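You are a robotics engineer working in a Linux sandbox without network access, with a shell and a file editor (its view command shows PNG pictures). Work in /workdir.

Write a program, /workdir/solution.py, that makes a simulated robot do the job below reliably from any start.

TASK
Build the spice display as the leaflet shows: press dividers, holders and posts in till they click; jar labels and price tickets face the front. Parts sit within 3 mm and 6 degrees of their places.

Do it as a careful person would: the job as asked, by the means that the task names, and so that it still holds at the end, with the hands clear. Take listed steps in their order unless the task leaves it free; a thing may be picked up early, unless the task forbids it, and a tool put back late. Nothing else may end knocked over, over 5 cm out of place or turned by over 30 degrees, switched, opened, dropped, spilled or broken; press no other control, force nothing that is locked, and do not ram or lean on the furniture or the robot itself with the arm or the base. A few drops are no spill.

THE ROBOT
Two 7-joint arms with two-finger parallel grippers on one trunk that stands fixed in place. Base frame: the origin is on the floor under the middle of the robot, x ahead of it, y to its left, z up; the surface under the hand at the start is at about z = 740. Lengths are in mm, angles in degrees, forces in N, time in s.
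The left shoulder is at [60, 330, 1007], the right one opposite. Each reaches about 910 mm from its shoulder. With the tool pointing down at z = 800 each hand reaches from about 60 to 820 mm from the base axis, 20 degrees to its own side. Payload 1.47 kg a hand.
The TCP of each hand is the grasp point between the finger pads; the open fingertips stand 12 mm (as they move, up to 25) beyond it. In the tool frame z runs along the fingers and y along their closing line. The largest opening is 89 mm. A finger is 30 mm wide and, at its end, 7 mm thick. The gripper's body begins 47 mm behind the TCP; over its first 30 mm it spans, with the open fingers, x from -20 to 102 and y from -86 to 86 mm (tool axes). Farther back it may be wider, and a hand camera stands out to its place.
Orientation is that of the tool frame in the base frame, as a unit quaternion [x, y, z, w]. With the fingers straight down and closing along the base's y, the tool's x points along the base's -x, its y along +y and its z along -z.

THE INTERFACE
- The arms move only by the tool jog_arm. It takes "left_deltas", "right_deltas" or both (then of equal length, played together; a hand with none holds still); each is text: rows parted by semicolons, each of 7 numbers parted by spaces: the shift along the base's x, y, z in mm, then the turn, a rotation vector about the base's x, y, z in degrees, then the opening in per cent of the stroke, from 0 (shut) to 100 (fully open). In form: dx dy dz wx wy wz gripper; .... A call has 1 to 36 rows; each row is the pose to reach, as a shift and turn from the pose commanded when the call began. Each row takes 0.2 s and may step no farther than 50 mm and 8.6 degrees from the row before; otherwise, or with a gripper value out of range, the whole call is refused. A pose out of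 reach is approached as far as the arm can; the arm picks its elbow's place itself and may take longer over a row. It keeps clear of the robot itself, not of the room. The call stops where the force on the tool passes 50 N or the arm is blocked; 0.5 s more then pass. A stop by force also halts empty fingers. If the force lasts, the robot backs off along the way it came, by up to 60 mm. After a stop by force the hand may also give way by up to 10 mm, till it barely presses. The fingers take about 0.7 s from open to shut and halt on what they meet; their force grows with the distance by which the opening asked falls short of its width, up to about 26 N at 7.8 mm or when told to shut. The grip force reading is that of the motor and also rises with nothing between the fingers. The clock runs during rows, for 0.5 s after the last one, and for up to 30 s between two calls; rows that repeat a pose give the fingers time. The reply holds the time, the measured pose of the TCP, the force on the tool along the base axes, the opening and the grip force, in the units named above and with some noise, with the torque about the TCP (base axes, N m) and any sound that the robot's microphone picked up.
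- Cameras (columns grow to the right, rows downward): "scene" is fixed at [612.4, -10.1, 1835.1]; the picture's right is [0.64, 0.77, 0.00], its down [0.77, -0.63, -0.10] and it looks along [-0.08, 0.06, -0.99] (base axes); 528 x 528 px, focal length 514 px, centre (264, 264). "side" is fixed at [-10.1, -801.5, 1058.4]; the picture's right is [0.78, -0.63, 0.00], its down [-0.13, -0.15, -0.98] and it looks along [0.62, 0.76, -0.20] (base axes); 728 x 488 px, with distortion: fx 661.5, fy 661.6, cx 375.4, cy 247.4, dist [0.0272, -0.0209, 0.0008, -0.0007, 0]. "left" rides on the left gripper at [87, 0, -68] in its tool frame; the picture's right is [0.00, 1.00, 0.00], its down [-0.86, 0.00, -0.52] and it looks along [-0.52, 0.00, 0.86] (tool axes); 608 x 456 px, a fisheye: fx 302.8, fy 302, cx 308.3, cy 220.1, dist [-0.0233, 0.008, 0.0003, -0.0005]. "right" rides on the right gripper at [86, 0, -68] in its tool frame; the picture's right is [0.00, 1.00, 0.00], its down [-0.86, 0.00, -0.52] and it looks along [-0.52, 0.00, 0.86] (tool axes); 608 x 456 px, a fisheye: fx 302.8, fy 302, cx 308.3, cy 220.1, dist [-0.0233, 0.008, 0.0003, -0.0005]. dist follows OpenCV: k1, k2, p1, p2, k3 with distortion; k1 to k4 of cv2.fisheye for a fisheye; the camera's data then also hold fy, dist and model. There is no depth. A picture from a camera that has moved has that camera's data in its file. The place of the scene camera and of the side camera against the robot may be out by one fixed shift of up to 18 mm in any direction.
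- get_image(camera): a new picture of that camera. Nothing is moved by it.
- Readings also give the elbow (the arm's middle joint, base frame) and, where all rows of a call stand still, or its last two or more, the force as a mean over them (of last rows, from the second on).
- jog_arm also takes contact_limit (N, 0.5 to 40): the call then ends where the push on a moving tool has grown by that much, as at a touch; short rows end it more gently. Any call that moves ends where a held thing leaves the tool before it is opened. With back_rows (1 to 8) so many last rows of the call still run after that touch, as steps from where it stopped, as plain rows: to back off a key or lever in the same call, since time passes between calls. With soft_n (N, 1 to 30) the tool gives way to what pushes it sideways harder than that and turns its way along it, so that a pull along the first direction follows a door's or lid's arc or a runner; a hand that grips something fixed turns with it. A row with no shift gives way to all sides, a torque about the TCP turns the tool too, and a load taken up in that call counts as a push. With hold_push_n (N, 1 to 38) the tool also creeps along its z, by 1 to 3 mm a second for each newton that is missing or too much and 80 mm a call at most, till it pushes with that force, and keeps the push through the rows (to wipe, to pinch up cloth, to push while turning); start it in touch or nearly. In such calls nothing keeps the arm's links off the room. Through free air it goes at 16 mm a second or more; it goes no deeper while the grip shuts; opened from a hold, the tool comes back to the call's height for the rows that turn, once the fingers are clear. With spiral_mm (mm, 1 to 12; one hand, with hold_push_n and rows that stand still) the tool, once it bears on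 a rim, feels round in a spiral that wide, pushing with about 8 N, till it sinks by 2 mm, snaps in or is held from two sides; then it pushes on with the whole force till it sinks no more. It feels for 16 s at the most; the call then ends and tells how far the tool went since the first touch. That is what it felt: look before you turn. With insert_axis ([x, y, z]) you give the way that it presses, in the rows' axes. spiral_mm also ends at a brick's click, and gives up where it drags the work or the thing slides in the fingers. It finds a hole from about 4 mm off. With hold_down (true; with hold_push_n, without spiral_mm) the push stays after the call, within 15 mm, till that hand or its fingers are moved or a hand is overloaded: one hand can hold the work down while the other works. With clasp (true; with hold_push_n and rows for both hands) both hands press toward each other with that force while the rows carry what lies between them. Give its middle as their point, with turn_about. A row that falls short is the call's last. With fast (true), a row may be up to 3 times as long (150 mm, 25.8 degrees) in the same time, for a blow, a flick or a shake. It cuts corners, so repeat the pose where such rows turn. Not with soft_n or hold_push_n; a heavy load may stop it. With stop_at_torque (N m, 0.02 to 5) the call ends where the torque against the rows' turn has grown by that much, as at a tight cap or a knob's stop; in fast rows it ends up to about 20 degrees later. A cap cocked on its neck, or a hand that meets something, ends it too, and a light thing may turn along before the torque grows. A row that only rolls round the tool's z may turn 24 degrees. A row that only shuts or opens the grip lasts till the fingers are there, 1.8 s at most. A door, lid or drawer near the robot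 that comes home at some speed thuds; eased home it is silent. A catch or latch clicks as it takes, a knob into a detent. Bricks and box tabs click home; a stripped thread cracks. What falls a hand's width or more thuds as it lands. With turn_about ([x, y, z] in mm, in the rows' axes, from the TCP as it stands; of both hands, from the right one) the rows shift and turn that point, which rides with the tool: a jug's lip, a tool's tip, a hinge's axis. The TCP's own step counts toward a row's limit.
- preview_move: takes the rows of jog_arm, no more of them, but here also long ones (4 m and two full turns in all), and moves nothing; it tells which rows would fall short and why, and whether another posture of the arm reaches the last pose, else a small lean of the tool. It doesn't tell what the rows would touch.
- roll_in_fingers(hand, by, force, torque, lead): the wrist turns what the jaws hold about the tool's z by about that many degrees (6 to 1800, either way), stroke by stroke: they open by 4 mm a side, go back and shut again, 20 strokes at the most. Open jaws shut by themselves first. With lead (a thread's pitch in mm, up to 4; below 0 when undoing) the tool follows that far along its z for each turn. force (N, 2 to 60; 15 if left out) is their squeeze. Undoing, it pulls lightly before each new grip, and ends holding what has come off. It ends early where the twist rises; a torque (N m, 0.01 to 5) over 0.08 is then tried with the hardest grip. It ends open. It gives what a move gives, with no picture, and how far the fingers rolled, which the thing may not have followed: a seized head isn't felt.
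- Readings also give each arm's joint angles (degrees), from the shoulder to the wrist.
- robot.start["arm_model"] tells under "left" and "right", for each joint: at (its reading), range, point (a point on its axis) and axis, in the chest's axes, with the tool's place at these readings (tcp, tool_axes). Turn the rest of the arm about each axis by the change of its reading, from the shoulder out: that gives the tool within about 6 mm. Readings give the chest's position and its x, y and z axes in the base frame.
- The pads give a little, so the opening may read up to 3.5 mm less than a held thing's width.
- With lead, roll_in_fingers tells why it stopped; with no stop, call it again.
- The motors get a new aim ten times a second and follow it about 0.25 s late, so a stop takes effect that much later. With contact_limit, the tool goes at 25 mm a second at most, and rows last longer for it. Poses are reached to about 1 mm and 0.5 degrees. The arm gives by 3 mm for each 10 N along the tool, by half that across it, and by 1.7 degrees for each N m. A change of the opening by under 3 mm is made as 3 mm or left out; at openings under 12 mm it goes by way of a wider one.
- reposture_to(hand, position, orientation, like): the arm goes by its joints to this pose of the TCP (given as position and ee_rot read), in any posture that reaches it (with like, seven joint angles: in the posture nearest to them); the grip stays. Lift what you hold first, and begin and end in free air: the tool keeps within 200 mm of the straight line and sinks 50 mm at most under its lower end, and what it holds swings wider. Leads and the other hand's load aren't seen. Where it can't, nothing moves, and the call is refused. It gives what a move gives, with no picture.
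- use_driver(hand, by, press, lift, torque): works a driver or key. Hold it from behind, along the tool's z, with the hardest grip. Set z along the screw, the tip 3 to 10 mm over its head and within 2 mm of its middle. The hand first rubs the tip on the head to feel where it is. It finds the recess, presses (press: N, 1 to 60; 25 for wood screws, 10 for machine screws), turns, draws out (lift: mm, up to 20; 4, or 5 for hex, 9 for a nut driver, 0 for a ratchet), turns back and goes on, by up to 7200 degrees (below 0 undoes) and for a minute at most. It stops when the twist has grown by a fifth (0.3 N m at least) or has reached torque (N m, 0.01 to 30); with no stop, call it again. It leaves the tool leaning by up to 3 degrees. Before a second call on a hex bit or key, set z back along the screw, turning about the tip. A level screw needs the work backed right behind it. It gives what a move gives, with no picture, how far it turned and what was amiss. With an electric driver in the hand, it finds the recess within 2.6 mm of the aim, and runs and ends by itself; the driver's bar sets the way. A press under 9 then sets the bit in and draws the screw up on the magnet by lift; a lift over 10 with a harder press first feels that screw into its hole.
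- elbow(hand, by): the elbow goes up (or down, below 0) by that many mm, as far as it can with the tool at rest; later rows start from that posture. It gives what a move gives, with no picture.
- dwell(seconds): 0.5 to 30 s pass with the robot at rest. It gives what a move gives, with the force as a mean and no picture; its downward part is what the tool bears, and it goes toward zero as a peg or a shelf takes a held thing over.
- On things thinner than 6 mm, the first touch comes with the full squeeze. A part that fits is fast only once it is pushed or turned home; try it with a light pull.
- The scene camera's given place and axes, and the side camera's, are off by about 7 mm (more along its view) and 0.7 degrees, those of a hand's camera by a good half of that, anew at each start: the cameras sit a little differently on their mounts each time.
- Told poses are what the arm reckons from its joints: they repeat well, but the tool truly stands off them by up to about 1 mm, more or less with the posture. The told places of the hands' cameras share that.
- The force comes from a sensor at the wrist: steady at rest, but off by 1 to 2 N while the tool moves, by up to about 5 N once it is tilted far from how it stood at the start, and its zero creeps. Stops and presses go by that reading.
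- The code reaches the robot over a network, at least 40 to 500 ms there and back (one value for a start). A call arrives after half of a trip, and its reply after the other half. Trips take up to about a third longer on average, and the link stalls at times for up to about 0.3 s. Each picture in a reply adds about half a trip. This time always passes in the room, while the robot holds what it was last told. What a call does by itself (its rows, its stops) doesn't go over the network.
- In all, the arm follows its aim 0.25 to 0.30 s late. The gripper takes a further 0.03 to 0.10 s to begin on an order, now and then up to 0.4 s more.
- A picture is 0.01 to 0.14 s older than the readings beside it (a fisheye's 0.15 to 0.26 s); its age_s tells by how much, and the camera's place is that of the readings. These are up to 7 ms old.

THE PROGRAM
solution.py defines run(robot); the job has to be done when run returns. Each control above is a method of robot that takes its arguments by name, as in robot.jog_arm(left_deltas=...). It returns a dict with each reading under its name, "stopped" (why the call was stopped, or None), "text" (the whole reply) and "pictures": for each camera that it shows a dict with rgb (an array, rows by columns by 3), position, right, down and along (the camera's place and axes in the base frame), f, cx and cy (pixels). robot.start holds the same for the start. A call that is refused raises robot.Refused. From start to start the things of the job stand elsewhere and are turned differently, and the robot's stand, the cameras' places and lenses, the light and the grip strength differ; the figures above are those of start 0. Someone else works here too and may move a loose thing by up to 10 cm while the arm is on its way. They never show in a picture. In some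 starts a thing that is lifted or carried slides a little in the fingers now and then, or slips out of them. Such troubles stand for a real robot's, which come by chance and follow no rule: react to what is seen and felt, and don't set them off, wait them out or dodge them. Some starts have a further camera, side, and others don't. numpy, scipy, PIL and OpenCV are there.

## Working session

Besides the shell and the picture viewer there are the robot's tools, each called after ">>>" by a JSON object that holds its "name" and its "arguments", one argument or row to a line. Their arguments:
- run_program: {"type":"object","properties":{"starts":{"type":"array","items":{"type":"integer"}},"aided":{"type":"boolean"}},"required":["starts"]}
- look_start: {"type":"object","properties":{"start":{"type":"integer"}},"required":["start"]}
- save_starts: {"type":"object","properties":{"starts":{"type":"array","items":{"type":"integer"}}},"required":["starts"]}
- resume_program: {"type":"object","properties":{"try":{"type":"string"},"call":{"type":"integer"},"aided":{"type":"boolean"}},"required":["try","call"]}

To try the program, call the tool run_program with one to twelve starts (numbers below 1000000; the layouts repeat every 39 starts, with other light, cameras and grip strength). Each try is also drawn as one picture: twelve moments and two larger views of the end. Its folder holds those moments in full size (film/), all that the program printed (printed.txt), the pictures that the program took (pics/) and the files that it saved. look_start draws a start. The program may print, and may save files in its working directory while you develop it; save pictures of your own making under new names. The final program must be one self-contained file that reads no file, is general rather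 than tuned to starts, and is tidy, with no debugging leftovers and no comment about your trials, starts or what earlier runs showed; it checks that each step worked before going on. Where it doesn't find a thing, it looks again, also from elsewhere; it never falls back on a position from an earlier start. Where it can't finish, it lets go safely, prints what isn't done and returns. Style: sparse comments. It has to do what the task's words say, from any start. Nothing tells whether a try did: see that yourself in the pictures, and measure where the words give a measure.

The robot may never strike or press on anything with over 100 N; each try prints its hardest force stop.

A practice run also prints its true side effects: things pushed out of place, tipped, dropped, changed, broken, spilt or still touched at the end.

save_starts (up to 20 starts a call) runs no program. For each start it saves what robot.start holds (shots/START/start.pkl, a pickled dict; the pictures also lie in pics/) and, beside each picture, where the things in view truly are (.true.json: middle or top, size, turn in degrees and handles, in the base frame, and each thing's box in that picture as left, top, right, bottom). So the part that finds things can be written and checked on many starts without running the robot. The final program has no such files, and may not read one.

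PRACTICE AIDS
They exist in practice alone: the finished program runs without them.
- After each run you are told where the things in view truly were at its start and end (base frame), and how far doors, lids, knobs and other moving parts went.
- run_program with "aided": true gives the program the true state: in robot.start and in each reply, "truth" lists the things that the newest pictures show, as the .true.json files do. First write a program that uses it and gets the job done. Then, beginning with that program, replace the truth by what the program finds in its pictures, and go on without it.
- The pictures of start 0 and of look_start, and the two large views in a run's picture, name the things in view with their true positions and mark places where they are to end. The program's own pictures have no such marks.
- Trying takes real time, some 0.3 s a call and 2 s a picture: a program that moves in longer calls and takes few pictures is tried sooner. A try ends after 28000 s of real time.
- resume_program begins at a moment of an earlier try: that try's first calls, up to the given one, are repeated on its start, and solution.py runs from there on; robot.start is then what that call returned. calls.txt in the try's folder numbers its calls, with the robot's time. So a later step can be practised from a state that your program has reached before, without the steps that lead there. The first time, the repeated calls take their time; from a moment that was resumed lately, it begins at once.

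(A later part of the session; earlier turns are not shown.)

>>> {"name": "run_program", "arguments": {
  "starts": [0,2,4,10,20,21,26,31,33,36,37,9],
  "aided": true
}}

```text
start 0: the program ran to its end; ended at 206 s after 84 calls; force stops 0; side effects: none; picture: runs/009_start0/film.png
truly, at the start (base frame, mm): header sign middle [614.0, -290.0, 779.0], turned -90.0 degrees; red price ticket middle [448.0, 230.0, 770.0], turned -90.0 degrees; chilli flake jar middle [648.0, 310.0, 794.0], turned -76.0 degrees; chilli flake jar middle [548.0, 390.0, 794.0], turned -112.0 degrees; yellow price ticket middle [448.0, 390.0, 770.0], turned -90.0 degrees; five spice jar middle [648.0, 230.0, 794.0], turned -82.0 degrees; five spice jar middle [548.0, 310.0, 794.0], turned -65.0 degrees; green price ticket middle [448.0, 310.0, 770.0], turned -90.0 degrees; green pepper jar middle [648.0, 390.0, 794.0], turned -100.0 degrees; green pepper jar middle [548.0, 230.0, 794.0], turned -107.0 degrees; lane divider middle [468.0, -212.0, 768.0], turned -90.0 degrees; lane divider middle [468.0, -264.0, 768.0], turned -90.0 degrees; lane divider middle [468.0, -316.0, 768.0], turned -90.0 degrees; lane divider middle [468.0, -368.0, 768.0], turned -90.0 degrees; ticket holder middle [563.0, -208.0, 758.0], turned -90.0 degrees; ticket holder middle [563.0, -290.0, 758.0], turned -90.0 degrees
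truly, at the end (base frame, mm): header sign middle [614.0, -290.0, 779.0], turned -90.0 degrees; red price ticket middle [448.0, 230.0, 770.0], turned -90.0 degrees; chilli flake jar middle [648.0, 310.0, 794.0], turned -76.0 degrees; chilli flake jar middle [548.0, 390.0, 794.0], turned -112.0 degrees; yellow price ticket middle [448.0, 390.0, 770.0], turned -90.0 degrees; five spice jar middle [648.0, 230.0, 794.0], turned -82.0 degrees; five spice jar middle [548.0, 310.0, 794.0], turned -65.0 degrees; green price ticket middle [448.0, 310.0, 770.0], turned -90.0 degrees; green pepper jar middle [648.0, 390.0, 794.0], turned -100.0 degrees; green pepper jar middle [548.0, 230.0, 794.0], turned -107.0 degrees; lane divider middle [468.0, -212.0, 768.0], turned -90.0 degrees; lane divider middle [468.0, -264.0, 768.0], turned -90.0 degrees; lane divider middle [468.0, -316.0, 768.0], turned -90.0 degrees; lane divider middle [468.0, -368.0, 768.0], turned -90.0 degrees; ticket holder middle [563.0, -208.0, 758.0], turned -90.0 degrees; ticket holder middle [563.0, -290.0, 758.0], turned -90.0 degrees
  return _methods._mean(a, axis=axis, dtype=dtype,
  ret = ret.dtype.type(ret / rcount)
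  ret = um.true_divide(
cpu 6.092122512 t 205.6

start 2: the program ran to its end; ended at 139 s after 70 calls; force stops 0; side effects: none; picture: runs/009_start2/film.png
truly, at the start (base frame, mm): header sign middle [694.0, -336.0, 779.0], turned 90.0 degrees; red price ticket middle [539.0, 179.0, 770.0], turned -88.0 degrees; chilli flake jar middle [736.0, 265.0, 794.0], turned -74.0 degrees; chilli flake jar middle [634.0, 342.0, 794.0], turned -110.0 degrees; yellow price ticket middle [534.0, 339.0, 770.0], turned -88.0 degrees; five spice jar middle [739.0, 185.0, 794.0], turned -80.0 degrees; five spice jar middle [636.0, 262.0, 794.0], turned -63.0 degrees; green price ticket middle [536.0, 259.0, 770.0], turned -88.0 degrees; green pepper jar middle [734.0, 344.0, 794.0], turned -98.0 degrees; green pepper jar middle [639.0, 182.0, 794.0], turned -105.0 degrees; lane divider middle [568.0, -262.0, 768.0], turned -90.0 degrees; lane divider middle [568.0, -314.0, 768.0], turned -90.0 degrees; lane divider middle [568.0, -366.0, 768.0], turned -90.0 degrees; lane divider middle [568.0, -418.0, 768.0], turned -90.0 degrees; ticket holder middle [703.0, -196.0, 746.0], turned 15.0 degrees; ticket holder middle [663.0, -340.0, 758.0], turned -90.0 degrees
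truly, at the end (base frame, mm): header sign middle [694.0, -336.0, 779.0], turned 90.0 degrees; red price ticket middle [539.0, 179.0, 770.0], turned -88.0 degrees; chilli flake jar middle [736.0, 265.0, 794.0], turned -74.0 degrees; chilli flake jar middle [634.0, 342.0, 794.0], turned -110.0 degrees; yellow price ticket middle [534.0, 339.0, 770.0], turned -88.0 degrees; five spice jar middle [739.0, 185.0, 794.0], turned -80.0 degrees; five spice jar middle [636.0, 262.0, 794.0], turned -63.0 degrees; green price ticket middle [536.0, 259.0, 770.0], turned -88.0 degrees; green pepper jar middle [734.0, 344.0, 794.0], turned -98.0 degrees; green pepper jar middle [639.0, 182.0, 794.0], turned -105.0 degrees; lane divider middle [568.0, -262.0, 768.0], turned -90.0 degrees; lane divider middle [568.0, -314.0, 768.0], turned -90.0 degrees; lane divider middle [568.0, -366.0, 768.0], turned -90.0 degrees; lane divider middle [568.0, -418.0, 768.0], turned -90.0 degrees; ticket holder middle [703.0, -196.0, 746.0], turned 15.0 degrees; ticket holder middle [663.0, -340.0, 758.0], turned -90.0 degrees
  return _methods._mean(a, axis=axis, dtype=dtype,
  ret = ret.dtype.type(ret / rcount)
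  ret = um.true_divide(
cpu 4.859651015 t 138.9

start 4: the program ran to its end; ended at 186 s after 87 calls; force stops 0; side effects: none; picture: runs/009_start4/film.png
truly, at the start (base frame, mm): header sign middle [538.0, -159.0, 779.0], turned -70.0 degrees; red price ticket middle [398.0, 280.0, 770.0], turned -90.0 degrees; chilli flake jar middle [598.0, 360.0, 794.0], turned -76.0 degrees; chilli flake jar middle [498.0, 440.0, 794.0], turned -112.0 degrees; yellow price ticket middle [398.0, 440.0, 770.0], turned -90.0 degrees; five spice jar middle [598.0, 280.0, 794.0], turned -82.0 degrees; five spice jar middle [498.0, 360.0, 794.0], turned -65.0 degrees; green price ticket middle [398.0, 360.0, 770.0], turned -90.0 degrees; green pepper jar middle [598.0, 440.0, 794.0], turned -100.0 degrees; green pepper jar middle [498.0, 280.0, 794.0], turned -107.0 degrees; lane divider middle [404.0, -181.0, 768.0], turned -78.0 degrees; lane divider middle [415.0, -232.0, 768.0], turned -78.0 degrees; lane divider middle [425.0, -282.0, 768.0], turned -78.0 degrees; lane divider middle [436.0, -333.0, 768.0], turned -78.0 degrees; ticket holder middle [496.0, -157.0, 758.0], turned -78.0 degrees; ticket holder middle [513.0, -237.0, 758.0], turned -78.0 degrees
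truly, at the end (base frame, mm): header sign middle [538.0, -159.0, 779.0], turned -70.0 degrees; red price ticket middle [398.0, 280.0, 770.0], turned -90.0 degrees; chilli flake jar middle [598.0, 360.0, 794.0], turned -76.0 degrees; chilli flake jar middle [498.0, 440.0, 794.0], turned -112.0 degrees; yellow price ticket middle [398.0, 440.0, 770.0], turned -90.0 degrees; five spice jar middle [598.0, 280.0, 794.0], turned -82.0 degrees; five spice jar middle [498.0, 360.0, 794.0], turned -65.0 degrees; green price ticket middle [398.0, 360.0, 770.0], turned -90.0 degrees; green pepper jar middle [598.0, 440.0, 794.0], turned -100.0 degrees; green pepper jar middle [498.0, 280.0, 794.0], turned -107.0 degrees; lane divider middle [404.0, -181.0, 768.0], turned -78.0 degrees; lane divider middle [415.0, -232.0, 768.0], turned -78.0 degrees; lane divider middle [425.0, -282.0, 768.0], turned -78.0 degrees; lane divider middle [436.0, -333.0, 768.0], turned -78.0 degrees; ticket holder middle [496.0, -157.0, 758.0], turned -78.0 degrees; ticket holder middle [513.0, -237.0, 758.0], turned -78.0 degrees
  return _methods._mean(a, axis=axis, dtype=dtype,
  ret = ret.dtype.type(ret / rcount)
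  ret = um.true_divide(
cpu 7.240561001 t 185.6

start 10: the program ran to its end; ended at 169 s after 80 calls; force stops 0; side effects: none; picture: runs/009_start10/film.png
truly, at the start (base frame, mm): header sign middle [647.0, -379.0, 777.0], turned 91.0 degrees; red price ticket middle [498.0, 280.0, 770.0], turned -90.0 degrees; chilli flake jar middle [698.0, 360.0, 794.0], turned -76.0 degrees; chilli flake jar middle [598.0, 440.0, 794.0], turned -112.0 degrees; yellow price ticket middle [498.0, 440.0, 770.0], turned -90.0 degrees; five spice jar middle [698.0, 280.0, 794.0], turned -82.0 degrees; five spice jar middle [598.0, 360.0, 794.0], turned -65.0 degrees; green price ticket middle [498.0, 360.0, 770.0], turned -90.0 degrees; green pepper jar middle [698.0, 440.0, 794.0], turned -100.0 degrees; green pepper jar middle [598.0, 280.0, 794.0], turned -107.0 degrees; lane divider middle [518.0, -162.0, 768.0], turned -90.0 degrees; lane divider middle [518.0, -214.0, 768.0], turned -90.0 degrees; lane divider middle [518.0, -266.0, 768.0], turned -90.0 degrees; lane divider middle [518.0, -318.0, 768.0], turned -90.0 degrees; ticket holder middle [613.0, -158.0, 758.0], turned -90.0 degrees; ticket holder middle [613.0, -240.0, 758.0], turned -90.0 degrees
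truly, at the end (base frame, mm): header sign middle [647.0, -379.0, 777.0], turned 91.0 degrees; red price ticket middle [498.0, 280.0, 770.0], turned -90.0 degrees; chilli flake jar middle [698.0, 360.0, 794.0], turned -76.0 degrees; chilli flake jar middle [598.0, 440.0, 794.0], turned -112.0 degrees; yellow price ticket middle [498.0, 440.0, 770.0], turned -90.0 degrees; five spice jar middle [698.0, 280.0, 794.0], turned -82.0 degrees; five spice jar middle [598.0, 360.0, 794.0], turned -65.0 degrees; green price ticket middle [498.0, 360.0, 770.0], turned -90.0 degrees; green pepper jar middle [698.0, 440.0, 794.0], turned -100.0 degrees; green pepper jar middle [598.0, 280.0, 794.0], turned -107.0 degrees; lane divider middle [518.0, -162.0, 768.0], turned -90.0 degrees; lane divider middle [518.0, -214.0, 768.0], turned -90.0 degrees; lane divider middle [518.0, -266.0, 768.0], turned -90.0 degrees; lane divider middle [518.0, -318.0, 768.0], turned -90.0 degrees; ticket holder middle [613.0, -158.0, 758.0], turned -90.0 degrees; ticket holder middle [613.0, -240.0, 758.0], turned -90.0 degrees
  return _methods._mean(a, axis=axis, dtype=dtype,
  ret = ret.dtype.type(ret / rcount)
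  ret = um.true_divide(
cpu 5.345370414 t 168.8

start 20: the program ran to its end; ended at 177 s after 81 calls; force stops 0; side effects: none; picture: runs/009_start20/film.png
truly, at the start (base frame, mm): header sign middle [623.0, -329.0, 779.0], turned -87.0 degrees; red price ticket middle [446.0, 229.0, 770.0], turned -87.0 degrees; chilli flake jar middle [642.0, 318.0, 794.0], turned -73.0 degrees; chilli flake jar middle [538.0, 394.0, 794.0], turned -109.0 degrees; yellow price ticket middle [438.0, 389.0, 770.0], turned -87.0 degrees; five spice jar middle [646.0, 239.0, 794.0], turned -79.0 degrees; five spice jar middle [542.0, 314.0, 794.0], turned -62.0 degrees; green price ticket middle [442.0, 309.0, 770.0], turned -87.0 degrees; green pepper jar middle [649.0, 416.0, 794.0], turned 1.0 degrees; green pepper jar middle [546.0, 234.0, 794.0], turned -104.0 degrees; lane divider middle [468.0, -212.0, 768.0], turned -90.0 degrees; lane divider middle [468.0, -264.0, 768.0], turned -90.0 degrees; lane divider middle [468.0, -316.0, 768.0], turned -90.0 degrees; lane divider middle [468.0, -368.0, 768.0], turned -90.0 degrees; ticket holder middle [563.0, -208.0, 758.0], turned -90.0 degrees; ticket holder middle [563.0, -290.0, 758.0], turned -90.0 degrees
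truly, at the end (base frame, mm): header sign middle [623.0, -329.0, 779.0], turned -87.0 degrees; red price ticket middle [446.0, 229.0, 770.0], turned -87.0 degrees; chilli flake jar middle [642.0, 318.0, 794.0], turned -73.0 degrees; chilli flake jar middle [538.0, 394.0, 794.0], turned -109.0 degrees; yellow price ticket middle [438.0, 389.0, 770.0], turned -87.0 degrees; five spice jar middle [646.0, 239.0, 794.0], turned -79.0 degrees; five spice jar middle [542.0, 314.0, 794.0], turned -62.0 degrees; green price ticket middle [442.0, 309.0, 770.0], turned -87.0 degrees; green pepper jar middle [649.0, 416.0, 794.0], turned 1.0 degrees; green pepper jar middle [546.0, 234.0, 794.0], turned -104.0 degrees; lane divider middle [468.0, -212.0, 768.0], turned -90.0 degrees; lane divider middle [468.0, -264.0, 768.0], turned -90.0 degrees; lane divider middle [468.0, -316.0, 768.0], turned -90.0 degrees; lane divider middle [468.0, -368.0, 768.0], turned -90.0 degrees; ticket holder middle [563.0, -208.0, 758.0], turned -90.0 degrees; ticket holder middle [563.0, -290.0, 758.0], turned -90.0 degrees
  return _methods._mean(a, axis=axis, dtype=dtype,
  ret = ret.dtype.type(ret / rcount)
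  ret = um.true_divide(
cpu 5.872316204 t 176.8

start 21: the program ran to its end; ended at 174 s after 80 calls; force stops 0; side effects: none; picture: runs/009_start21/film.png
truly, at the start (base frame, mm): header sign middle [692.0, -354.0, 749.0], turned 23.0 degrees; red price ticket middle [448.0, 330.0, 770.0], turned -90.0 degrees; chilli flake jar middle [648.0, 410.0, 794.0], turned -76.0 degrees; chilli flake jar middle [548.0, 490.0, 794.0], turned -112.0 degrees; yellow price ticket middle [448.0, 490.0, 770.0], turned -90.0 degrees; five spice jar middle [648.0, 330.0, 794.0], turned -82.0 degrees; five spice jar middle [548.0, 410.0, 794.0], turned -65.0 degrees; green price ticket middle [448.0, 410.0, 770.0], turned -90.0 degrees; green pepper jar middle [657.0, 484.0, 794.0], turned -69.0 degrees; green pepper jar middle [548.0, 330.0, 794.0], turned -107.0 degrees; lane divider middle [468.0, -112.0, 768.0], turned -90.0 degrees; lane divider middle [468.0, -164.0, 768.0], turned -90.0 degrees; lane divider middle [468.0, -216.0, 768.0], turned -90.0 degrees; lane divider middle [468.0, -268.0, 768.0], turned -90.0 degrees; ticket holder middle [563.0, -108.0, 758.0], turned -90.0 degrees; ticket holder middle [563.0, -190.0, 758.0], turned -90.0 degrees
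truly, at the end (base frame, mm): header sign middle [692.0, -354.0, 749.0], turned 23.0 degrees; red price ticket middle [448.0, 330.0, 770.0], turned -90.0 degrees; chilli flake jar middle [648.0, 410.0, 794.0], turned -76.0 degrees; chilli flake jar middle [548.0, 490.0, 794.0], turned -112.0 degrees; yellow price ticket middle [448.0, 490.0, 770.0], turned -90.0 degrees; five spice jar middle [648.0, 330.0, 794.0], turned -82.0 degrees; five spice jar middle [548.0, 410.0, 794.0], turned -65.0 degrees; green price ticket middle [448.0, 410.0, 770.0], turned -90.0 degrees; green pepper jar middle [657.0, 484.0, 794.0], turned -69.0 degrees; green pepper jar middle [548.0, 330.0, 794.0], turned -107.0 degrees; lane divider middle [468.0, -112.0, 768.0], turned -90.0 degrees; lane divider middle [468.0, -164.0, 768.0], turned -90.0 degrees; lane divider middle [468.0, -216.0, 768.0], turned -90.0 degrees; lane divider middle [468.0, -268.0, 768.0], turned -90.0 degrees; ticket holder middle [563.0, -108.0, 758.0], turned -90.0 degrees; ticket holder middle [563.0, -190.0, 758.0], turned -90.0 degrees
  return _methods._mean(a, axis=axis, dtype=dtype,
  ret = ret.dtype.type(ret / rcount)
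  ret = um.true_divide(
cpu 5.550296335 t 174.4

start 26: the program ran to its end; ended at 192 s after 83 calls; force stops 0; side effects: none; picture: runs/009_start26/film.png
truly, at the start (base frame, mm): header sign middle [534.0, -528.0, 767.0], turned 0.0 degrees; red price ticket middle [357.0, 119.0, 770.0], turned -85.0 degrees; chilli flake jar middle [549.0, 216.0, 794.0], turned -71.0 degrees; chilli flake jar middle [443.0, 287.0, 794.0], turned -107.0 degrees; yellow price ticket middle [343.0, 278.0, 770.0], turned -85.0 degrees; five spice jar middle [556.0, 137.0, 794.0], turned -77.0 degrees; five spice jar middle [450.0, 208.0, 794.0], turned -60.0 degrees; green price ticket middle [350.0, 199.0, 770.0], turned -85.0 degrees; green pepper jar middle [556.0, 293.0, 794.0], turned 136.0 degrees; green pepper jar middle [464.0, 135.0, 794.0], turned -2.0 degrees; lane divider middle [368.0, -312.0, 768.0], turned -90.0 degrees; lane divider middle [368.0, -364.0, 768.0], turned -90.0 degrees; lane divider middle [368.0, -416.0, 768.0], turned -90.0 degrees; lane divider middle [368.0, -468.0, 768.0], turned -90.0 degrees; ticket holder middle [463.0, -308.0, 758.0], turned -90.0 degrees; ticket holder middle [463.0, -390.0, 758.0], turned -90.0 degrees
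truly, at the end (base frame, mm): header sign middle [534.0, -528.0, 767.0], turned 0.0 degrees; red price ticket middle [357.0, 119.0, 770.0], turned -85.0 degrees; chilli flake jar middle [549.0, 216.0, 794.0], turned -71.0 degrees; chilli flake jar middle [443.0, 287.0, 794.0], turned -107.0 degrees; yellow price ticket middle [343.0, 278.0, 770.0], turned -85.0 degrees; five spice jar middle [556.0, 137.0, 794.0], turned -77.0 degrees; five spice jar middle [450.0, 208.0, 794.0], turned -60.0 degrees; green price ticket middle [350.0, 199.0, 770.0], turned -85.0 degrees; green pepper jar middle [556.0, 293.0, 794.0], turned 136.0 degrees; green pepper jar middle [464.0, 135.0, 794.0], turned -2.0 degrees; lane divider middle [368.0, -312.0, 768.0], turned -90.0 degrees; lane divider middle [368.0, -364.0, 768.0], turned -90.0 degrees; lane divider middle [368.0, -416.0, 768.0], turned -90.0 degrees; lane divider middle [368.0, -468.0, 768.0], turned -90.0 degrees; ticket holder middle [463.0, -308.0, 758.0], turned -90.0 degrees; ticket holder middle [463.0, -390.0, 758.0], turned -90.0 degrees
  return _methods._mean(a, axis=axis, dtype=dtype,
  ret = ret.dtype.type(ret / rcount)
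  ret = um.true_divide(
cpu 6.302429276 t 192.2

start 31: the program ran to its end; ended at 173 s after 75 calls; force stops 0; side effects: none; picture: runs/009_start31/film.png
truly, at the start (base frame, mm): header sign middle [564.0, -140.0, 779.0], turned -90.0 degrees; red price ticket middle [405.0, 370.0, 770.0], turned -85.0 degrees; chilli flake jar middle [597.0, 467.0, 794.0], turned -71.0 degrees; chilli flake jar middle [490.0, 538.0, 794.0], turned -107.0 degrees; yellow price ticket middle [391.0, 529.0, 770.0], turned -85.0 degrees; five spice jar middle [604.0, 388.0, 794.0], turned -77.0 degrees; five spice jar middle [498.0, 459.0, 794.0], turned -60.0 degrees; green price ticket middle [398.0, 450.0, 770.0], turned -85.0 degrees; green pepper jar middle [590.0, 547.0, 794.0], turned -95.0 degrees; green pepper jar middle [498.0, 386.0, 794.0], turned -167.0 degrees; lane divider middle [418.0, -62.0, 768.0], turned -90.0 degrees; lane divider middle [418.0, -114.0, 768.0], turned -90.0 degrees; lane divider middle [418.0, -166.0, 768.0], turned -90.0 degrees; lane divider middle [418.0, -218.0, 768.0], turned -90.0 degrees; ticket holder middle [513.0, -58.0, 758.0], turned -90.0 degrees; ticket holder middle [623.0, -288.0, 746.0], turned 175.0 degrees
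truly, at the end (base frame, mm): header sign middle [564.0, -140.0, 779.0], turned -90.0 degrees; red price ticket middle [405.0, 370.0, 770.0], turned -85.0 degrees; chilli flake jar middle [597.0, 467.0, 794.0], turned -71.0 degrees; chilli flake jar middle [490.0, 538.0, 794.0], turned -107.0 degrees; yellow price ticket middle [391.0, 529.0, 770.0], turned -85.0 degrees; five spice jar middle [604.0, 388.0, 794.0], turned -77.0 degrees; five spice jar middle [498.0, 459.0, 794.0], turned -60.0 degrees; green price ticket middle [398.0, 450.0, 770.0], turned -85.0 degrees; green pepper jar middle [590.0, 547.0, 794.0], turned -95.0 degrees; green pepper jar middle [498.0, 386.0, 794.0], turned -167.0 degrees; lane divider middle [418.0, -62.0, 768.0], turned -90.0 degrees; lane divider middle [418.0, -114.0, 768.0], turned -90.0 degrees; lane divider middle [418.0, -166.0, 768.0], turned -90.0 degrees; lane divider middle [418.0, -218.0, 768.0], turned -90.0 degrees; ticket holder middle [513.0, -58.0, 758.0], turned -90.0 degrees; ticket holder middle [623.0, -288.0, 746.0], turned 175.0 degrees
cpu 6.9755830780000005 t 173.1

start 33: the program ran to its end; ended at 165 s after 79 calls; force stops 0; side effects: none; picture: runs/009_start33/film.png
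truly, at the start (base frame, mm): header sign middle [703.0, -237.0, 779.0], turned -163.0 degrees; red price ticket middle [498.0, 280.0, 770.0], turned -90.0 degrees; chilli flake jar middle [698.0, 360.0, 794.0], turned -76.0 degrees; chilli flake jar middle [598.0, 440.0, 794.0], turned -112.0 degrees; yellow price ticket middle [498.0, 440.0, 770.0], turned -90.0 degrees; five spice jar middle [698.0, 280.0, 794.0], turned -82.0 degrees; five spice jar middle [598.0, 360.0, 794.0], turned -65.0 degrees; green price ticket middle [498.0, 360.0, 770.0], turned -90.0 degrees; green pepper jar middle [698.0, 440.0, 794.0], turned -100.0 degrees; green pepper jar middle [598.0, 280.0, 794.0], turned -107.0 degrees; lane divider middle [518.0, -162.0, 768.0], turned -90.0 degrees; lane divider middle [518.0, -214.0, 768.0], turned -90.0 degrees; lane divider middle [518.0, -266.0, 768.0], turned -90.0 degrees; lane divider middle [518.0, -318.0, 768.0], turned -90.0 degrees; ticket holder middle [613.0, -158.0, 758.0], turned -90.0 degrees; ticket holder middle [695.0, -389.0, 746.0], turned 166.0 degrees
truly, at the end (base frame, mm): header sign middle [703.0, -237.0, 779.0], turned -163.0 degrees; red price ticket middle [498.0, 280.0, 770.0], turned -90.0 degrees; chilli flake jar middle [698.0, 360.0, 794.0], turned -76.0 degrees; chilli flake jar middle [598.0, 440.0, 794.0], turned -112.0 degrees; yellow price ticket middle [498.0, 440.0, 770.0], turned -90.0 degrees; five spice jar middle [698.0, 280.0, 794.0], turned -82.0 degrees; five spice jar middle [598.0, 360.0, 794.0], turned -65.0 degrees; green price ticket middle [498.0, 360.0, 770.0], turned -90.0 degrees; green pepper jar middle [698.0, 440.0, 794.0], turned -100.0 degrees; green pepper jar middle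 [598.0, 280.0, 794.0], turned -107.0 degrees; lane divider middle [518.0, -162.0, 768.0], turned -90.0 degrees; lane divider middle [518.0, -214.0, 768.0], turned -90.0 degrees; lane divider middle [518.0, -266.0, 768.0], turned -90.0 degrees; lane divider middle [518.0, -318.0, 768.0], turned -90.0 degrees; ticket holder middle [613.0, -158.0, 758.0], turned -90.0 degrees; ticket holder middle [695.0, -389.0, 746.0], turned 166.0 degrees
  return _methods._mean(a, axis=axis, dtype=dtype,
  ret = ret.dtype.type(ret / rcount)
  ret = um.true_divide(
cpu 5.578348946 t 165.0

start 36: the program ran to its end; ended at 177 s after 82 calls; force stops 0; side effects: none; picture: runs/009_start36/film.png
truly, at the start (base frame, mm): header sign middle [714.0, -145.0, 779.0], turned -162.0 degrees; red price ticket middle [498.0, 330.0, 770.0], turned -90.0 degrees; chilli flake jar middle [698.0, 410.0, 794.0], turned -76.0 degrees; chilli flake jar middle [598.0, 490.0, 794.0], turned -112.0 degrees; yellow price ticket middle [498.0, 490.0, 770.0], turned -90.0 degrees; five spice jar middle [698.0, 330.0, 794.0], turned -82.0 degrees; five spice jar middle [598.0, 410.0, 794.0], turned -65.0 degrees; green price ticket middle [498.0, 410.0, 770.0], turned -90.0 degrees; green pepper jar middle [698.0, 490.0, 794.0], turned -100.0 degrees; green pepper jar middle [598.0, 330.0, 794.0], turned -107.0 degrees; lane divider middle [504.0, -130.0, 768.0], turned -78.0 degrees; lane divider middle [514.0, -181.0, 768.0], turned -78.0 degrees; lane divider middle [525.0, -232.0, 768.0], turned -78.0 degrees; lane divider middle [536.0, -283.0, 768.0], turned -78.0 degrees; ticket holder middle [596.0, -107.0, 758.0], turned -78.0 degrees; ticket holder middle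 [613.0, -187.0, 758.0], turned -78.0 degrees
truly, at the end (base frame, mm): header sign middle [714.0, -145.0, 779.0], turned -162.0 degrees; red price ticket middle [498.0, 330.0, 770.0], turned -90.0 degrees; chilli flake jar middle [698.0, 410.0, 794.0], turned -76.0 degrees; chilli flake jar middle [598.0, 490.0, 794.0], turned -112.0 degrees; yellow price ticket middle [498.0, 490.0, 770.0], turned -90.0 degrees; five spice jar middle [698.0, 330.0, 794.0], turned -82.0 degrees; five spice jar middle [598.0, 410.0, 794.0], turned -65.0 degrees; green price ticket middle [498.0, 410.0, 770.0], turned -90.0 degrees; green pepper jar middle [698.0, 490.0, 794.0], turned -100.0 degrees; green pepper jar middle [598.0, 330.0, 794.0], turned -107.0 degrees; lane divider middle [504.0, -130.0, 768.0], turned -78.0 degrees; lane divider middle [514.0, -181.0, 768.0], turned -78.0 degrees; lane divider middle [525.0, -232.0, 768.0], turned -78.0 degrees; lane divider middle [536.0, -283.0, 768.0], turned -78.0 degrees; ticket holder middle [596.0, -107.0, 758.0], turned -78.0 degrees; ticket holder middle [613.0, -187.0, 758.0], turned -78.0 degrees
  return _methods._mean(a, axis=axis, dtype=dtype,
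  ret = ret.dtype.type(ret / rcount)
  ret = um.true_divide(
cpu 5.985464146 t 177.1

start 37: the program crashed; ended at 171 s after 84 calls; force stops 0; side effects: none; picture: runs/009_start37/film.png
truly, at the start (base frame, mm): header sign middle [523.0, -383.0, 767.0], turned 9.0 degrees; red price ticket middle [398.0, 280.0, 770.0], turned -90.0 degrees; chilli flake jar middle [598.0, 360.0, 794.0], turned -76.0 degrees; chilli flake jar middle [498.0, 440.0, 794.0], turned -112.0 degrees; yellow price ticket middle [398.0, 440.0, 770.0], turned -90.0 degrees; five spice jar middle [598.0, 280.0, 794.0], turned -82.0 degrees; five spice jar middle [498.0, 360.0, 794.0], turned -65.0 degrees; green price ticket middle [398.0, 360.0, 770.0], turned -90.0 degrees; green pepper jar middle [598.0, 440.0, 794.0], turned -100.0 degrees; green pepper jar middle [498.0, 280.0, 794.0], turned -107.0 degrees; lane divider middle [418.0, -162.0, 768.0], turned -90.0 degrees; lane divider middle [418.0, -214.0, 768.0], turned -90.0 degrees; lane divider middle [418.0, -266.0, 768.0], turned -90.0 degrees; lane divider middle [418.0, -318.0, 768.0], turned -90.0 degrees; ticket holder middle [513.0, -158.0, 758.0], turned -90.0 degrees; ticket holder middle [513.0, -240.0, 758.0], turned -90.0 degrees
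truly, at the end (base frame, mm): header sign middle [523.0, -383.0, 767.0], turned 9.0 degrees; red price ticket middle [398.0, 280.0, 770.0], turned -90.0 degrees; chilli flake jar middle [598.0, 360.0, 794.0], turned -76.0 degrees; chilli flake jar middle [498.0, 440.0, 794.0], turned -112.0 degrees; yellow price ticket middle [398.0, 440.0, 770.0], turned -90.0 degrees; five spice jar middle [598.0, 280.0, 794.0], turned -82.0 degrees; five spice jar middle [498.0, 360.0, 794.0], turned -65.0 degrees; green price ticket middle [398.0, 360.0, 770.0], turned -90.0 degrees; green pepper jar middle [598.0, 440.0, 794.0], turned -100.0 degrees; green pepper jar middle [498.0, 280.0, 794.0], turned -107.0 degrees; lane divider middle [418.0, -162.0, 768.0], turned -90.0 degrees; lane divider middle [418.0, -214.0, 768.0], turned -90.0 degrees; lane divider middle [418.0, -266.0, 768.0], turned -90.0 degrees; lane divider middle [418.0, -318.0, 768.0], turned -90.0 degrees; ticket holder middle [513.0, -158.0, 758.0], turned -90.0 degrees; ticket holder middle [513.0, -240.0, 758.0], turned -90.0 degrees
  return _methods._mean(a, axis=axis, dtype=dtype,
  ret = ret.dtype.type(ret / rcount)
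  ret = um.true_divide(
Traceback (most recent call last):
  File "solution.py", line 823, in run
    arm.watch(c + off, [a], el, d)
    ~~~~~~~~~^^^^^^^^^^^^^^^^^^^^^
  File "solution.py", line 702, in watch
    self.follow(leg)
    ~~~~~~~~~~~^^^^^
  File "solution.py", line 605, in follow
    raise Trouble(f'the {self.side} arm fell short')
<run_path>.Trouble: the right arm fell short

start 9: the program ran to its end; ended at 150 s after 76 calls; force stops 0; side effects: none; picture: runs/009_start9/film.png
truly, at the start (base frame, mm): header sign middle [664.0, -140.0, 779.0], turned -90.0 degrees; red price ticket middle [498.0, 380.0, 770.0], turned -90.0 degrees; chilli flake jar middle [698.0, 460.0, 794.0], turned -76.0 degrees; chilli flake jar middle [598.0, 540.0, 794.0], turned -112.0 degrees; yellow price ticket middle [498.0, 540.0, 770.0], turned -90.0 degrees; five spice jar middle [717.0, 383.0, 794.0], turned 91.0 degrees; five spice jar middle [598.0, 460.0, 794.0], turned -65.0 degrees; green price ticket middle [498.0, 460.0, 770.0], turned -90.0 degrees; green pepper jar middle [698.0, 540.0, 794.0], turned -100.0 degrees; green pepper jar middle [598.0, 380.0, 794.0], turned -107.0 degrees; lane divider middle [518.0, -62.0, 768.0], turned -90.0 degrees; lane divider middle [518.0, -114.0, 768.0], turned -90.0 degrees; lane divider middle [518.0, -166.0, 768.0], turned -90.0 degrees; lane divider middle [518.0, -218.0, 768.0], turned -90.0 degrees; ticket holder middle [613.0, -58.0, 758.0], turned -90.0 degrees; ticket holder middle [613.0, -140.0, 758.0], turned -90.0 degrees
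truly, at the end (base frame, mm): header sign middle [664.0, -140.0, 779.0], turned -90.0 degrees; red price ticket middle [498.0, 380.0, 770.0], turned -90.0 degrees; chilli flake jar middle [698.0, 460.0, 794.0], turned -76.0 degrees; chilli flake jar middle [598.0, 540.0, 794.0], turned -112.0 degrees; yellow price ticket middle [498.0, 540.0, 770.0], turned -90.0 degrees; five spice jar middle [717.0, 383.0, 794.0], turned 91.0 degrees; five spice jar middle [598.0, 460.0, 794.0], turned -65.0 degrees; green price ticket middle [498.0, 460.0, 770.0], turned -90.0 degrees; green pepper jar middle [698.0, 540.0, 794.0], turned -100.0 degrees; green pepper jar middle [598.0, 380.0, 794.0], turned -107.0 degrees; lane divider middle [518.0, -62.0, 768.0], turned -90.0 degrees; lane divider middle [518.0, -114.0, 768.0], turned -90.0 degrees; lane divider middle [518.0, -166.0, 768.0], turned -90.0 degrees; lane divider middle [518.0, -218.0, 768.0], turned -90.0 degrees; ticket holder middle [613.0, -58.0, 758.0], turned -90.0 degrees; ticket holder middle [613.0, -140.0, 758.0], turned -90.0 degrees
  return _methods._mean(a, axis=axis, dtype=dtype,
  ret = ret.dtype.type(ret / rcount)
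  ret = um.true_divide(
cpu 6.219999920999999 t 150.2
```

```bash
cd /workdir && for s in 0 2 4 10 20 21 26 31 33 36 37 9; do echo "== $s"; grep -E "^(base|calib)" runs/009_start$s/log.txt | cut -c1-150; done; grep -B1 elb runs/009_start0/log.txt runs/009_start2/log.txt | cut -d: -f2- | cut -c1-170 | sed 's/runs.*log.txt-//' | head -24; tail -5 runs/009_start37/log.txt
```

```text
== 0
base 15.87 (584.9 -12.4 758.0 y0.0 t0.0)
calibrated [ -0.37  -0.56   6.58   0.04  -0.35   0.2  -16.94  22.59   0.44  -0.18] [12, 14, 15, 15, 11] 0.17
base (568.0 10.2 758.4 y-0.2 t0.0) 5 5 [nan nan nan]
calibrated [-2.1  -1.66  4.03  0.42  0.07 -0.19  0.33  0.08 -0.19  0.22] [14, 14, 16, 15, 13] 0.13
base (568.3 10.3 758.3 y0.0 t0.0) 5 5 [161. 162. 152.]
== 2
base 13.77 (683.7 -46.3 758.0 y0.0 t0.0)
calibrated [ -2.6    0.28  -2.56   0.15   0.59  -0.38 -15.77   6.05   0.42   0.23] [14, 16, 13, 13] 0.14
base (667.9 -40.3 758.4 y0.2 t0.0) 4 4 [nan nan nan]
calibrated [ 1.02 -2.39 -7.03 -0.39  0.33 -0.14  0.07  0.6   0.39 -0.45] [14, 14, 16, 13] 0.13
base (668.0 -39.7 758.8 y-0.2 t0.0) 4 4 [nan nan nan]
== 4
base 15.89 (506.4 56.1 758.0 y0.0 t0.0)
calibrated [ 0.59 -9.29  2.22  0.11  0.32 -0.06 11.97  4.47  0.67 -0.08] [14, 14, 16, 16, 14] 0.16
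base (518.4 60.5 758.7 y-0.1 t0.0) 5 5 [171. 175. 173.]
calibrated [ 4.68 -1.1   0.21 -0.57  0.06 -0.23 -0.67 -0.04 -0.49 -0.03] [14, 15, 16, 15, 14] 0.19
base (517.7 60.5 758.2 y-0.1 t0.0) 5 5 [nan nan nan]
== 10
base 13.85 (624.7 61.0 758.0 y0.0 t0.0)
calibrated [ 2.11 -0.31 -8.43 -0.26 -0.07  0.14 -7.   -0.97 -0.04 -0.24] [14, 16, 14, 14, 14] 0.11
base (617.7 60.1 758.0 y-0.2 t0.0) 5 5 [nan nan nan]
calibrated [ 1.6  -0.84 -0.18 -0.35  0.51  0.09 -0.28  0.2   0.2   0.6 ] [14, 15, 15, 13] 0.14
base (617.5 60.3 758.2 y0.4 t0.0) 4 4 [nan nan nan]
== 20
base 15.82 (592.5 -2.2 758.0 y0.0 t0.0)
calibrated [ -2.94   2.52  -6.3    0.18  -0.25  -0.12 -24.3   12.32   0.07  -0.11] [13, 15, 14, 14, 11] 0.14
base (568.2 10.1 758.1 y-0.1 t0.0) 5 5 [nan nan nan]
calibrated [-4.3   1.1   4.75 -0.3   0.44  0.33  0.01 -0.15  0.07 -0.08] [14, 14, 16, 14, 12] 0.09
base (568.2 10.0 758.1 y-0.2 t0.0) 5 5 [nan nan nan]
== 21
base 15.82 (575.0 110.1 758.0 y1.5 t0.0)
calibrated [ 1.56 -2.46  1.49 -0.3   0.45 -0.35 -6.92  0.82 -0.03 -1.03] [14, 16, 14, 14, 14] 0.13
base (568.1 110.7 758.0 y0.5 t0.0) 5 5 [nan nan nan]
calibrated [ 3.11 -0.48  0.12  0.56 -0.95  0.5  -0.04 -0.44 -0.2  -0.97] [14, 15, 15, 13] 0.1
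base (568.0 110.3 757.8 y-0.5 t0.0) 4 4 [nan nan nan]
== 26
base 15.88 (471.8 -84.1 758.0 y0.0 t0.0)
calibrated [-2.77  2.54 -1.81 -0.28  0.79 -0.24 -3.14 -5.39  0.29  0.7 ] [14, 15, 15, 15, 13] 0.16
base (468.6 -89.5 758.3 y0.7 t0.0) 5 5 [nan nan nan]
calibrated [  0.04  -1.85 -13.26  -0.26   0.85  -0.39  -0.19  -0.07  -0.19  -0.44] [14, 15, 16, 16, 13] 0.16
base (468.4 -89.6 758.1 y0.3 t0.0) 5 5 [nan nan nan]
== 31
base 15.79 (514.8 147.5 758.0 y0.0 t0.0)
calibrated [ 0.06 -1.51  8.6  -0.11  0.08  0.29  3.32 12.51  0.02 -0.13] [14, 14, 14, 16, 14] 0.11
base (518.1 160.0 758.0 y-0.1 t0.0) 5 5 [126. 132. 135.]
calibrated [-1.17 -0.91 11.24  0.12  0.31 -0.19 -0.4   1.02  0.23  0.44] [14, 15, 15, 14] 0.19
base (517.7 161.1 758.2 y0.3 t0.0) 4 4 [178. 178. 173.]
== 33
base 14.89 (630.8 54.5 758.0 y0.0 t0.0)
calibrated [  2.5    2.26   0.79  -0.39  -0.16   0.25 -12.81   5.9   -0.2    0.26] [13, 14, 14, 14, 13] 0.12
base (617.9 60.4 757.8 y0.3 t0.0) 5 5 [nan nan nan]
calibrated [ 2.11 -0.78 -5.11 -0.1  -0.05  0.02 -0.16 -1.13 -0.08 -0.63] [14, 15, 15, 13] 0.11
base (617.8 59.3 757.7 y-0.4 t0.0) 4 4 [nan nan nan]
== 36
base 15.83 (638.2 108.7 758.0 y0.0 t0.0)
calibrated [  2.66  -0.13  -4.77   0.08   0.09  -0.86 -21.3   -0.     0.33   0.38] [14, 16, 14, 14, 14] 0.19
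base (616.9 108.7 758.3 y0.4 t0.0) 5 5 [nan nan nan]
calibrated [-2.81 -1.45  3.01 -0.4  -0.46 -0.08  0.92  1.67 -0.65 -0.78] [14, 14, 16, 12] 0.09
base (617.8 110.4 757.7 y-0.4 t0.0) 4 4 [nan nan nan]
== 37
base 15.82 (534.1 74.9 758.0 y0.0 t0.0)
calibrated [  0.6   -1.66  -5.82  -0.41  -0.06  -0.19 -17.2  -13.96  -1.38   0.4 ] [14, 16, 16, 14, 14] 0.23
base (516.9 61.0 756.6 y0.4 t0.0) 5 5 [nan nan nan]
calibrated [ 0.38  2.29  7.36  0.23 -1.83  2.57  1.48 -1.52  3.32 -3.96] [11, 15, 16, 14, 14] 0.41
base (518.4 59.5 759.9 y-3.6 t0.0) 5 5 [142. 145. 140.]
== 9
base 10.83 (616.6 182.8 758.0 y0.0 t0.0)
calibrated [  5.56  -1.34   8.27   0.08  -0.2    0.02   1.98 -22.38   0.51  -0.42] [13, 16, 16, 14, 14] 0.16
base (618.6 160.4 758.5 y-0.4 t0.0) 5 5 [124. 130. 127.]
calibrated [ 1.37 -1.57  6.1  -0.56 -0.53  0.39 -0.87 -0.02  0.12 -0.09] [14, 16, 14] 0.19
base (617.7 160.4 758.6 y-0.5 t0.0) 3 3 [nan nan nan]
  #21 view 4 left eye [ 522.  -77. 1004.]
  #22 t50 elb l (589.8 -6.2 950.8 y47 t10) F[-0.2 -0.3 -0.2] g88.8 q[11, 36, 36, 77, -32, 75, -82] {'by': 200}  ['left hand out of reach, approached as far as the arm can
--
  #38 view 8 left eye [348. 364. 967.]
  #39 t92 elb l (449.3 337.0 964.5 y-15 t35) F[-2.2  0.2  0. ] g88.8 q[-7, -35, 5, 162, 34, 23, 135] {'by': 200}  ['left hand out of reach, approached as far as the arm c
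--
  #62 view 13 right eye [ 598.  -73. 1001.]
  #63 t151 elb r (564.9 17.3 950.9 y111 t10) F[ 0.3 -0.1 -0.1] g88.8 q[19, 28, 16, 85, 3, 66, 100] {'by': 200}  ['right hand out of reach, approached as far as the arm ca
--
  #77 view 17 right eye [ 348. -343.  966.]
  #78 t188 elb r (449.6 -316.4 964.4 y15 t35) F[ 0.2 -0.2 -0.2] g88.8 q[-13, -36, 16, 161, 42, 24, 134] {'by': 200}  ['right hand out of reach, approached as far as the a
--
  #18 view 3 left eye [ 575. -118.  984.]
  #19 t39 elb l (662.5 -60.6 948.9 y34 t20) F[ 0.   0.1 -0.2] g88.8 q[29, 54, 26, 45, -40, 81, -97] {'by': 200}  ['left hand out of reach, approached as far as the arm ca
--
  #33 view 7 left eye [442. 203. 972.]
  #34 t68 elb l (549.8 233.7 964.8 y15 t35) F[-0.4  0.  -0.7] g88.8 q[-3, -10, 16, 140, -36, 23, -121] {'by': 200}  ['left hand out of reach, approached as far as the arm
--
  #50 view 11 right eye [ 688. -125. 1001.]
  #51 t104 elb r (665.5 -32.6 950.9 y105 t10) F[ 0.2  0.1 -0.1] g88.8 q[16, 44, 13, 58, 1, 77, 100] {'by': 200}  ['right hand out of reach, approached as far as the arm c
--
  #63 view 15 right eye [ 437. -394.  972.]
  #64 t124 elb r (548.8 -366.3 964.8 y15 t35) F[0.2 0.1 0. ] g88.8 q[0, -12, -5, 143, 33, 19, 131] {'by': 200}  ['right hand out of reach, approached as far as the arm ca
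  #80 t167 jog r (390.6 -240.1 938.0 y-0 t20) F[ 0.2 -0.3  0.2] g88.8 q[-27, -51, 45, 159, 42, 48, 167]   
  #81 t168 jog r (390.8 -240.0 937.1 y-0 t20) F[ 0.1 -0.3  0.3] g88.8 q[-27, -51, 45, 159, 42, 47, 167]   
  #82 view 17 right eye [ 294. -238.  968.]
  #83 t169 elb r (390.9 -240.2 937.1 y-0 t20) F[ 0.2 -0.3  0.3] g88.8 q[-20, -46, 39, 160, 34, 43, 172] {'by': 200}  ['right hand out of reach, approached as far as the arm can: row 1']
  #84 t171 jog r (442.5 -231.7 936.7 y-34 t17) F[ 0.5 -0.2  0.3] g88.8 q[-88, -116, 53, 141, 88, 118, 175]   ['right hand out of reach, approached as far as the arm can: row 6 (row 6: joint 2, 7 at its end (1 is at the shoulder); short by 6.0 mm and 4.0 degrees)']
```

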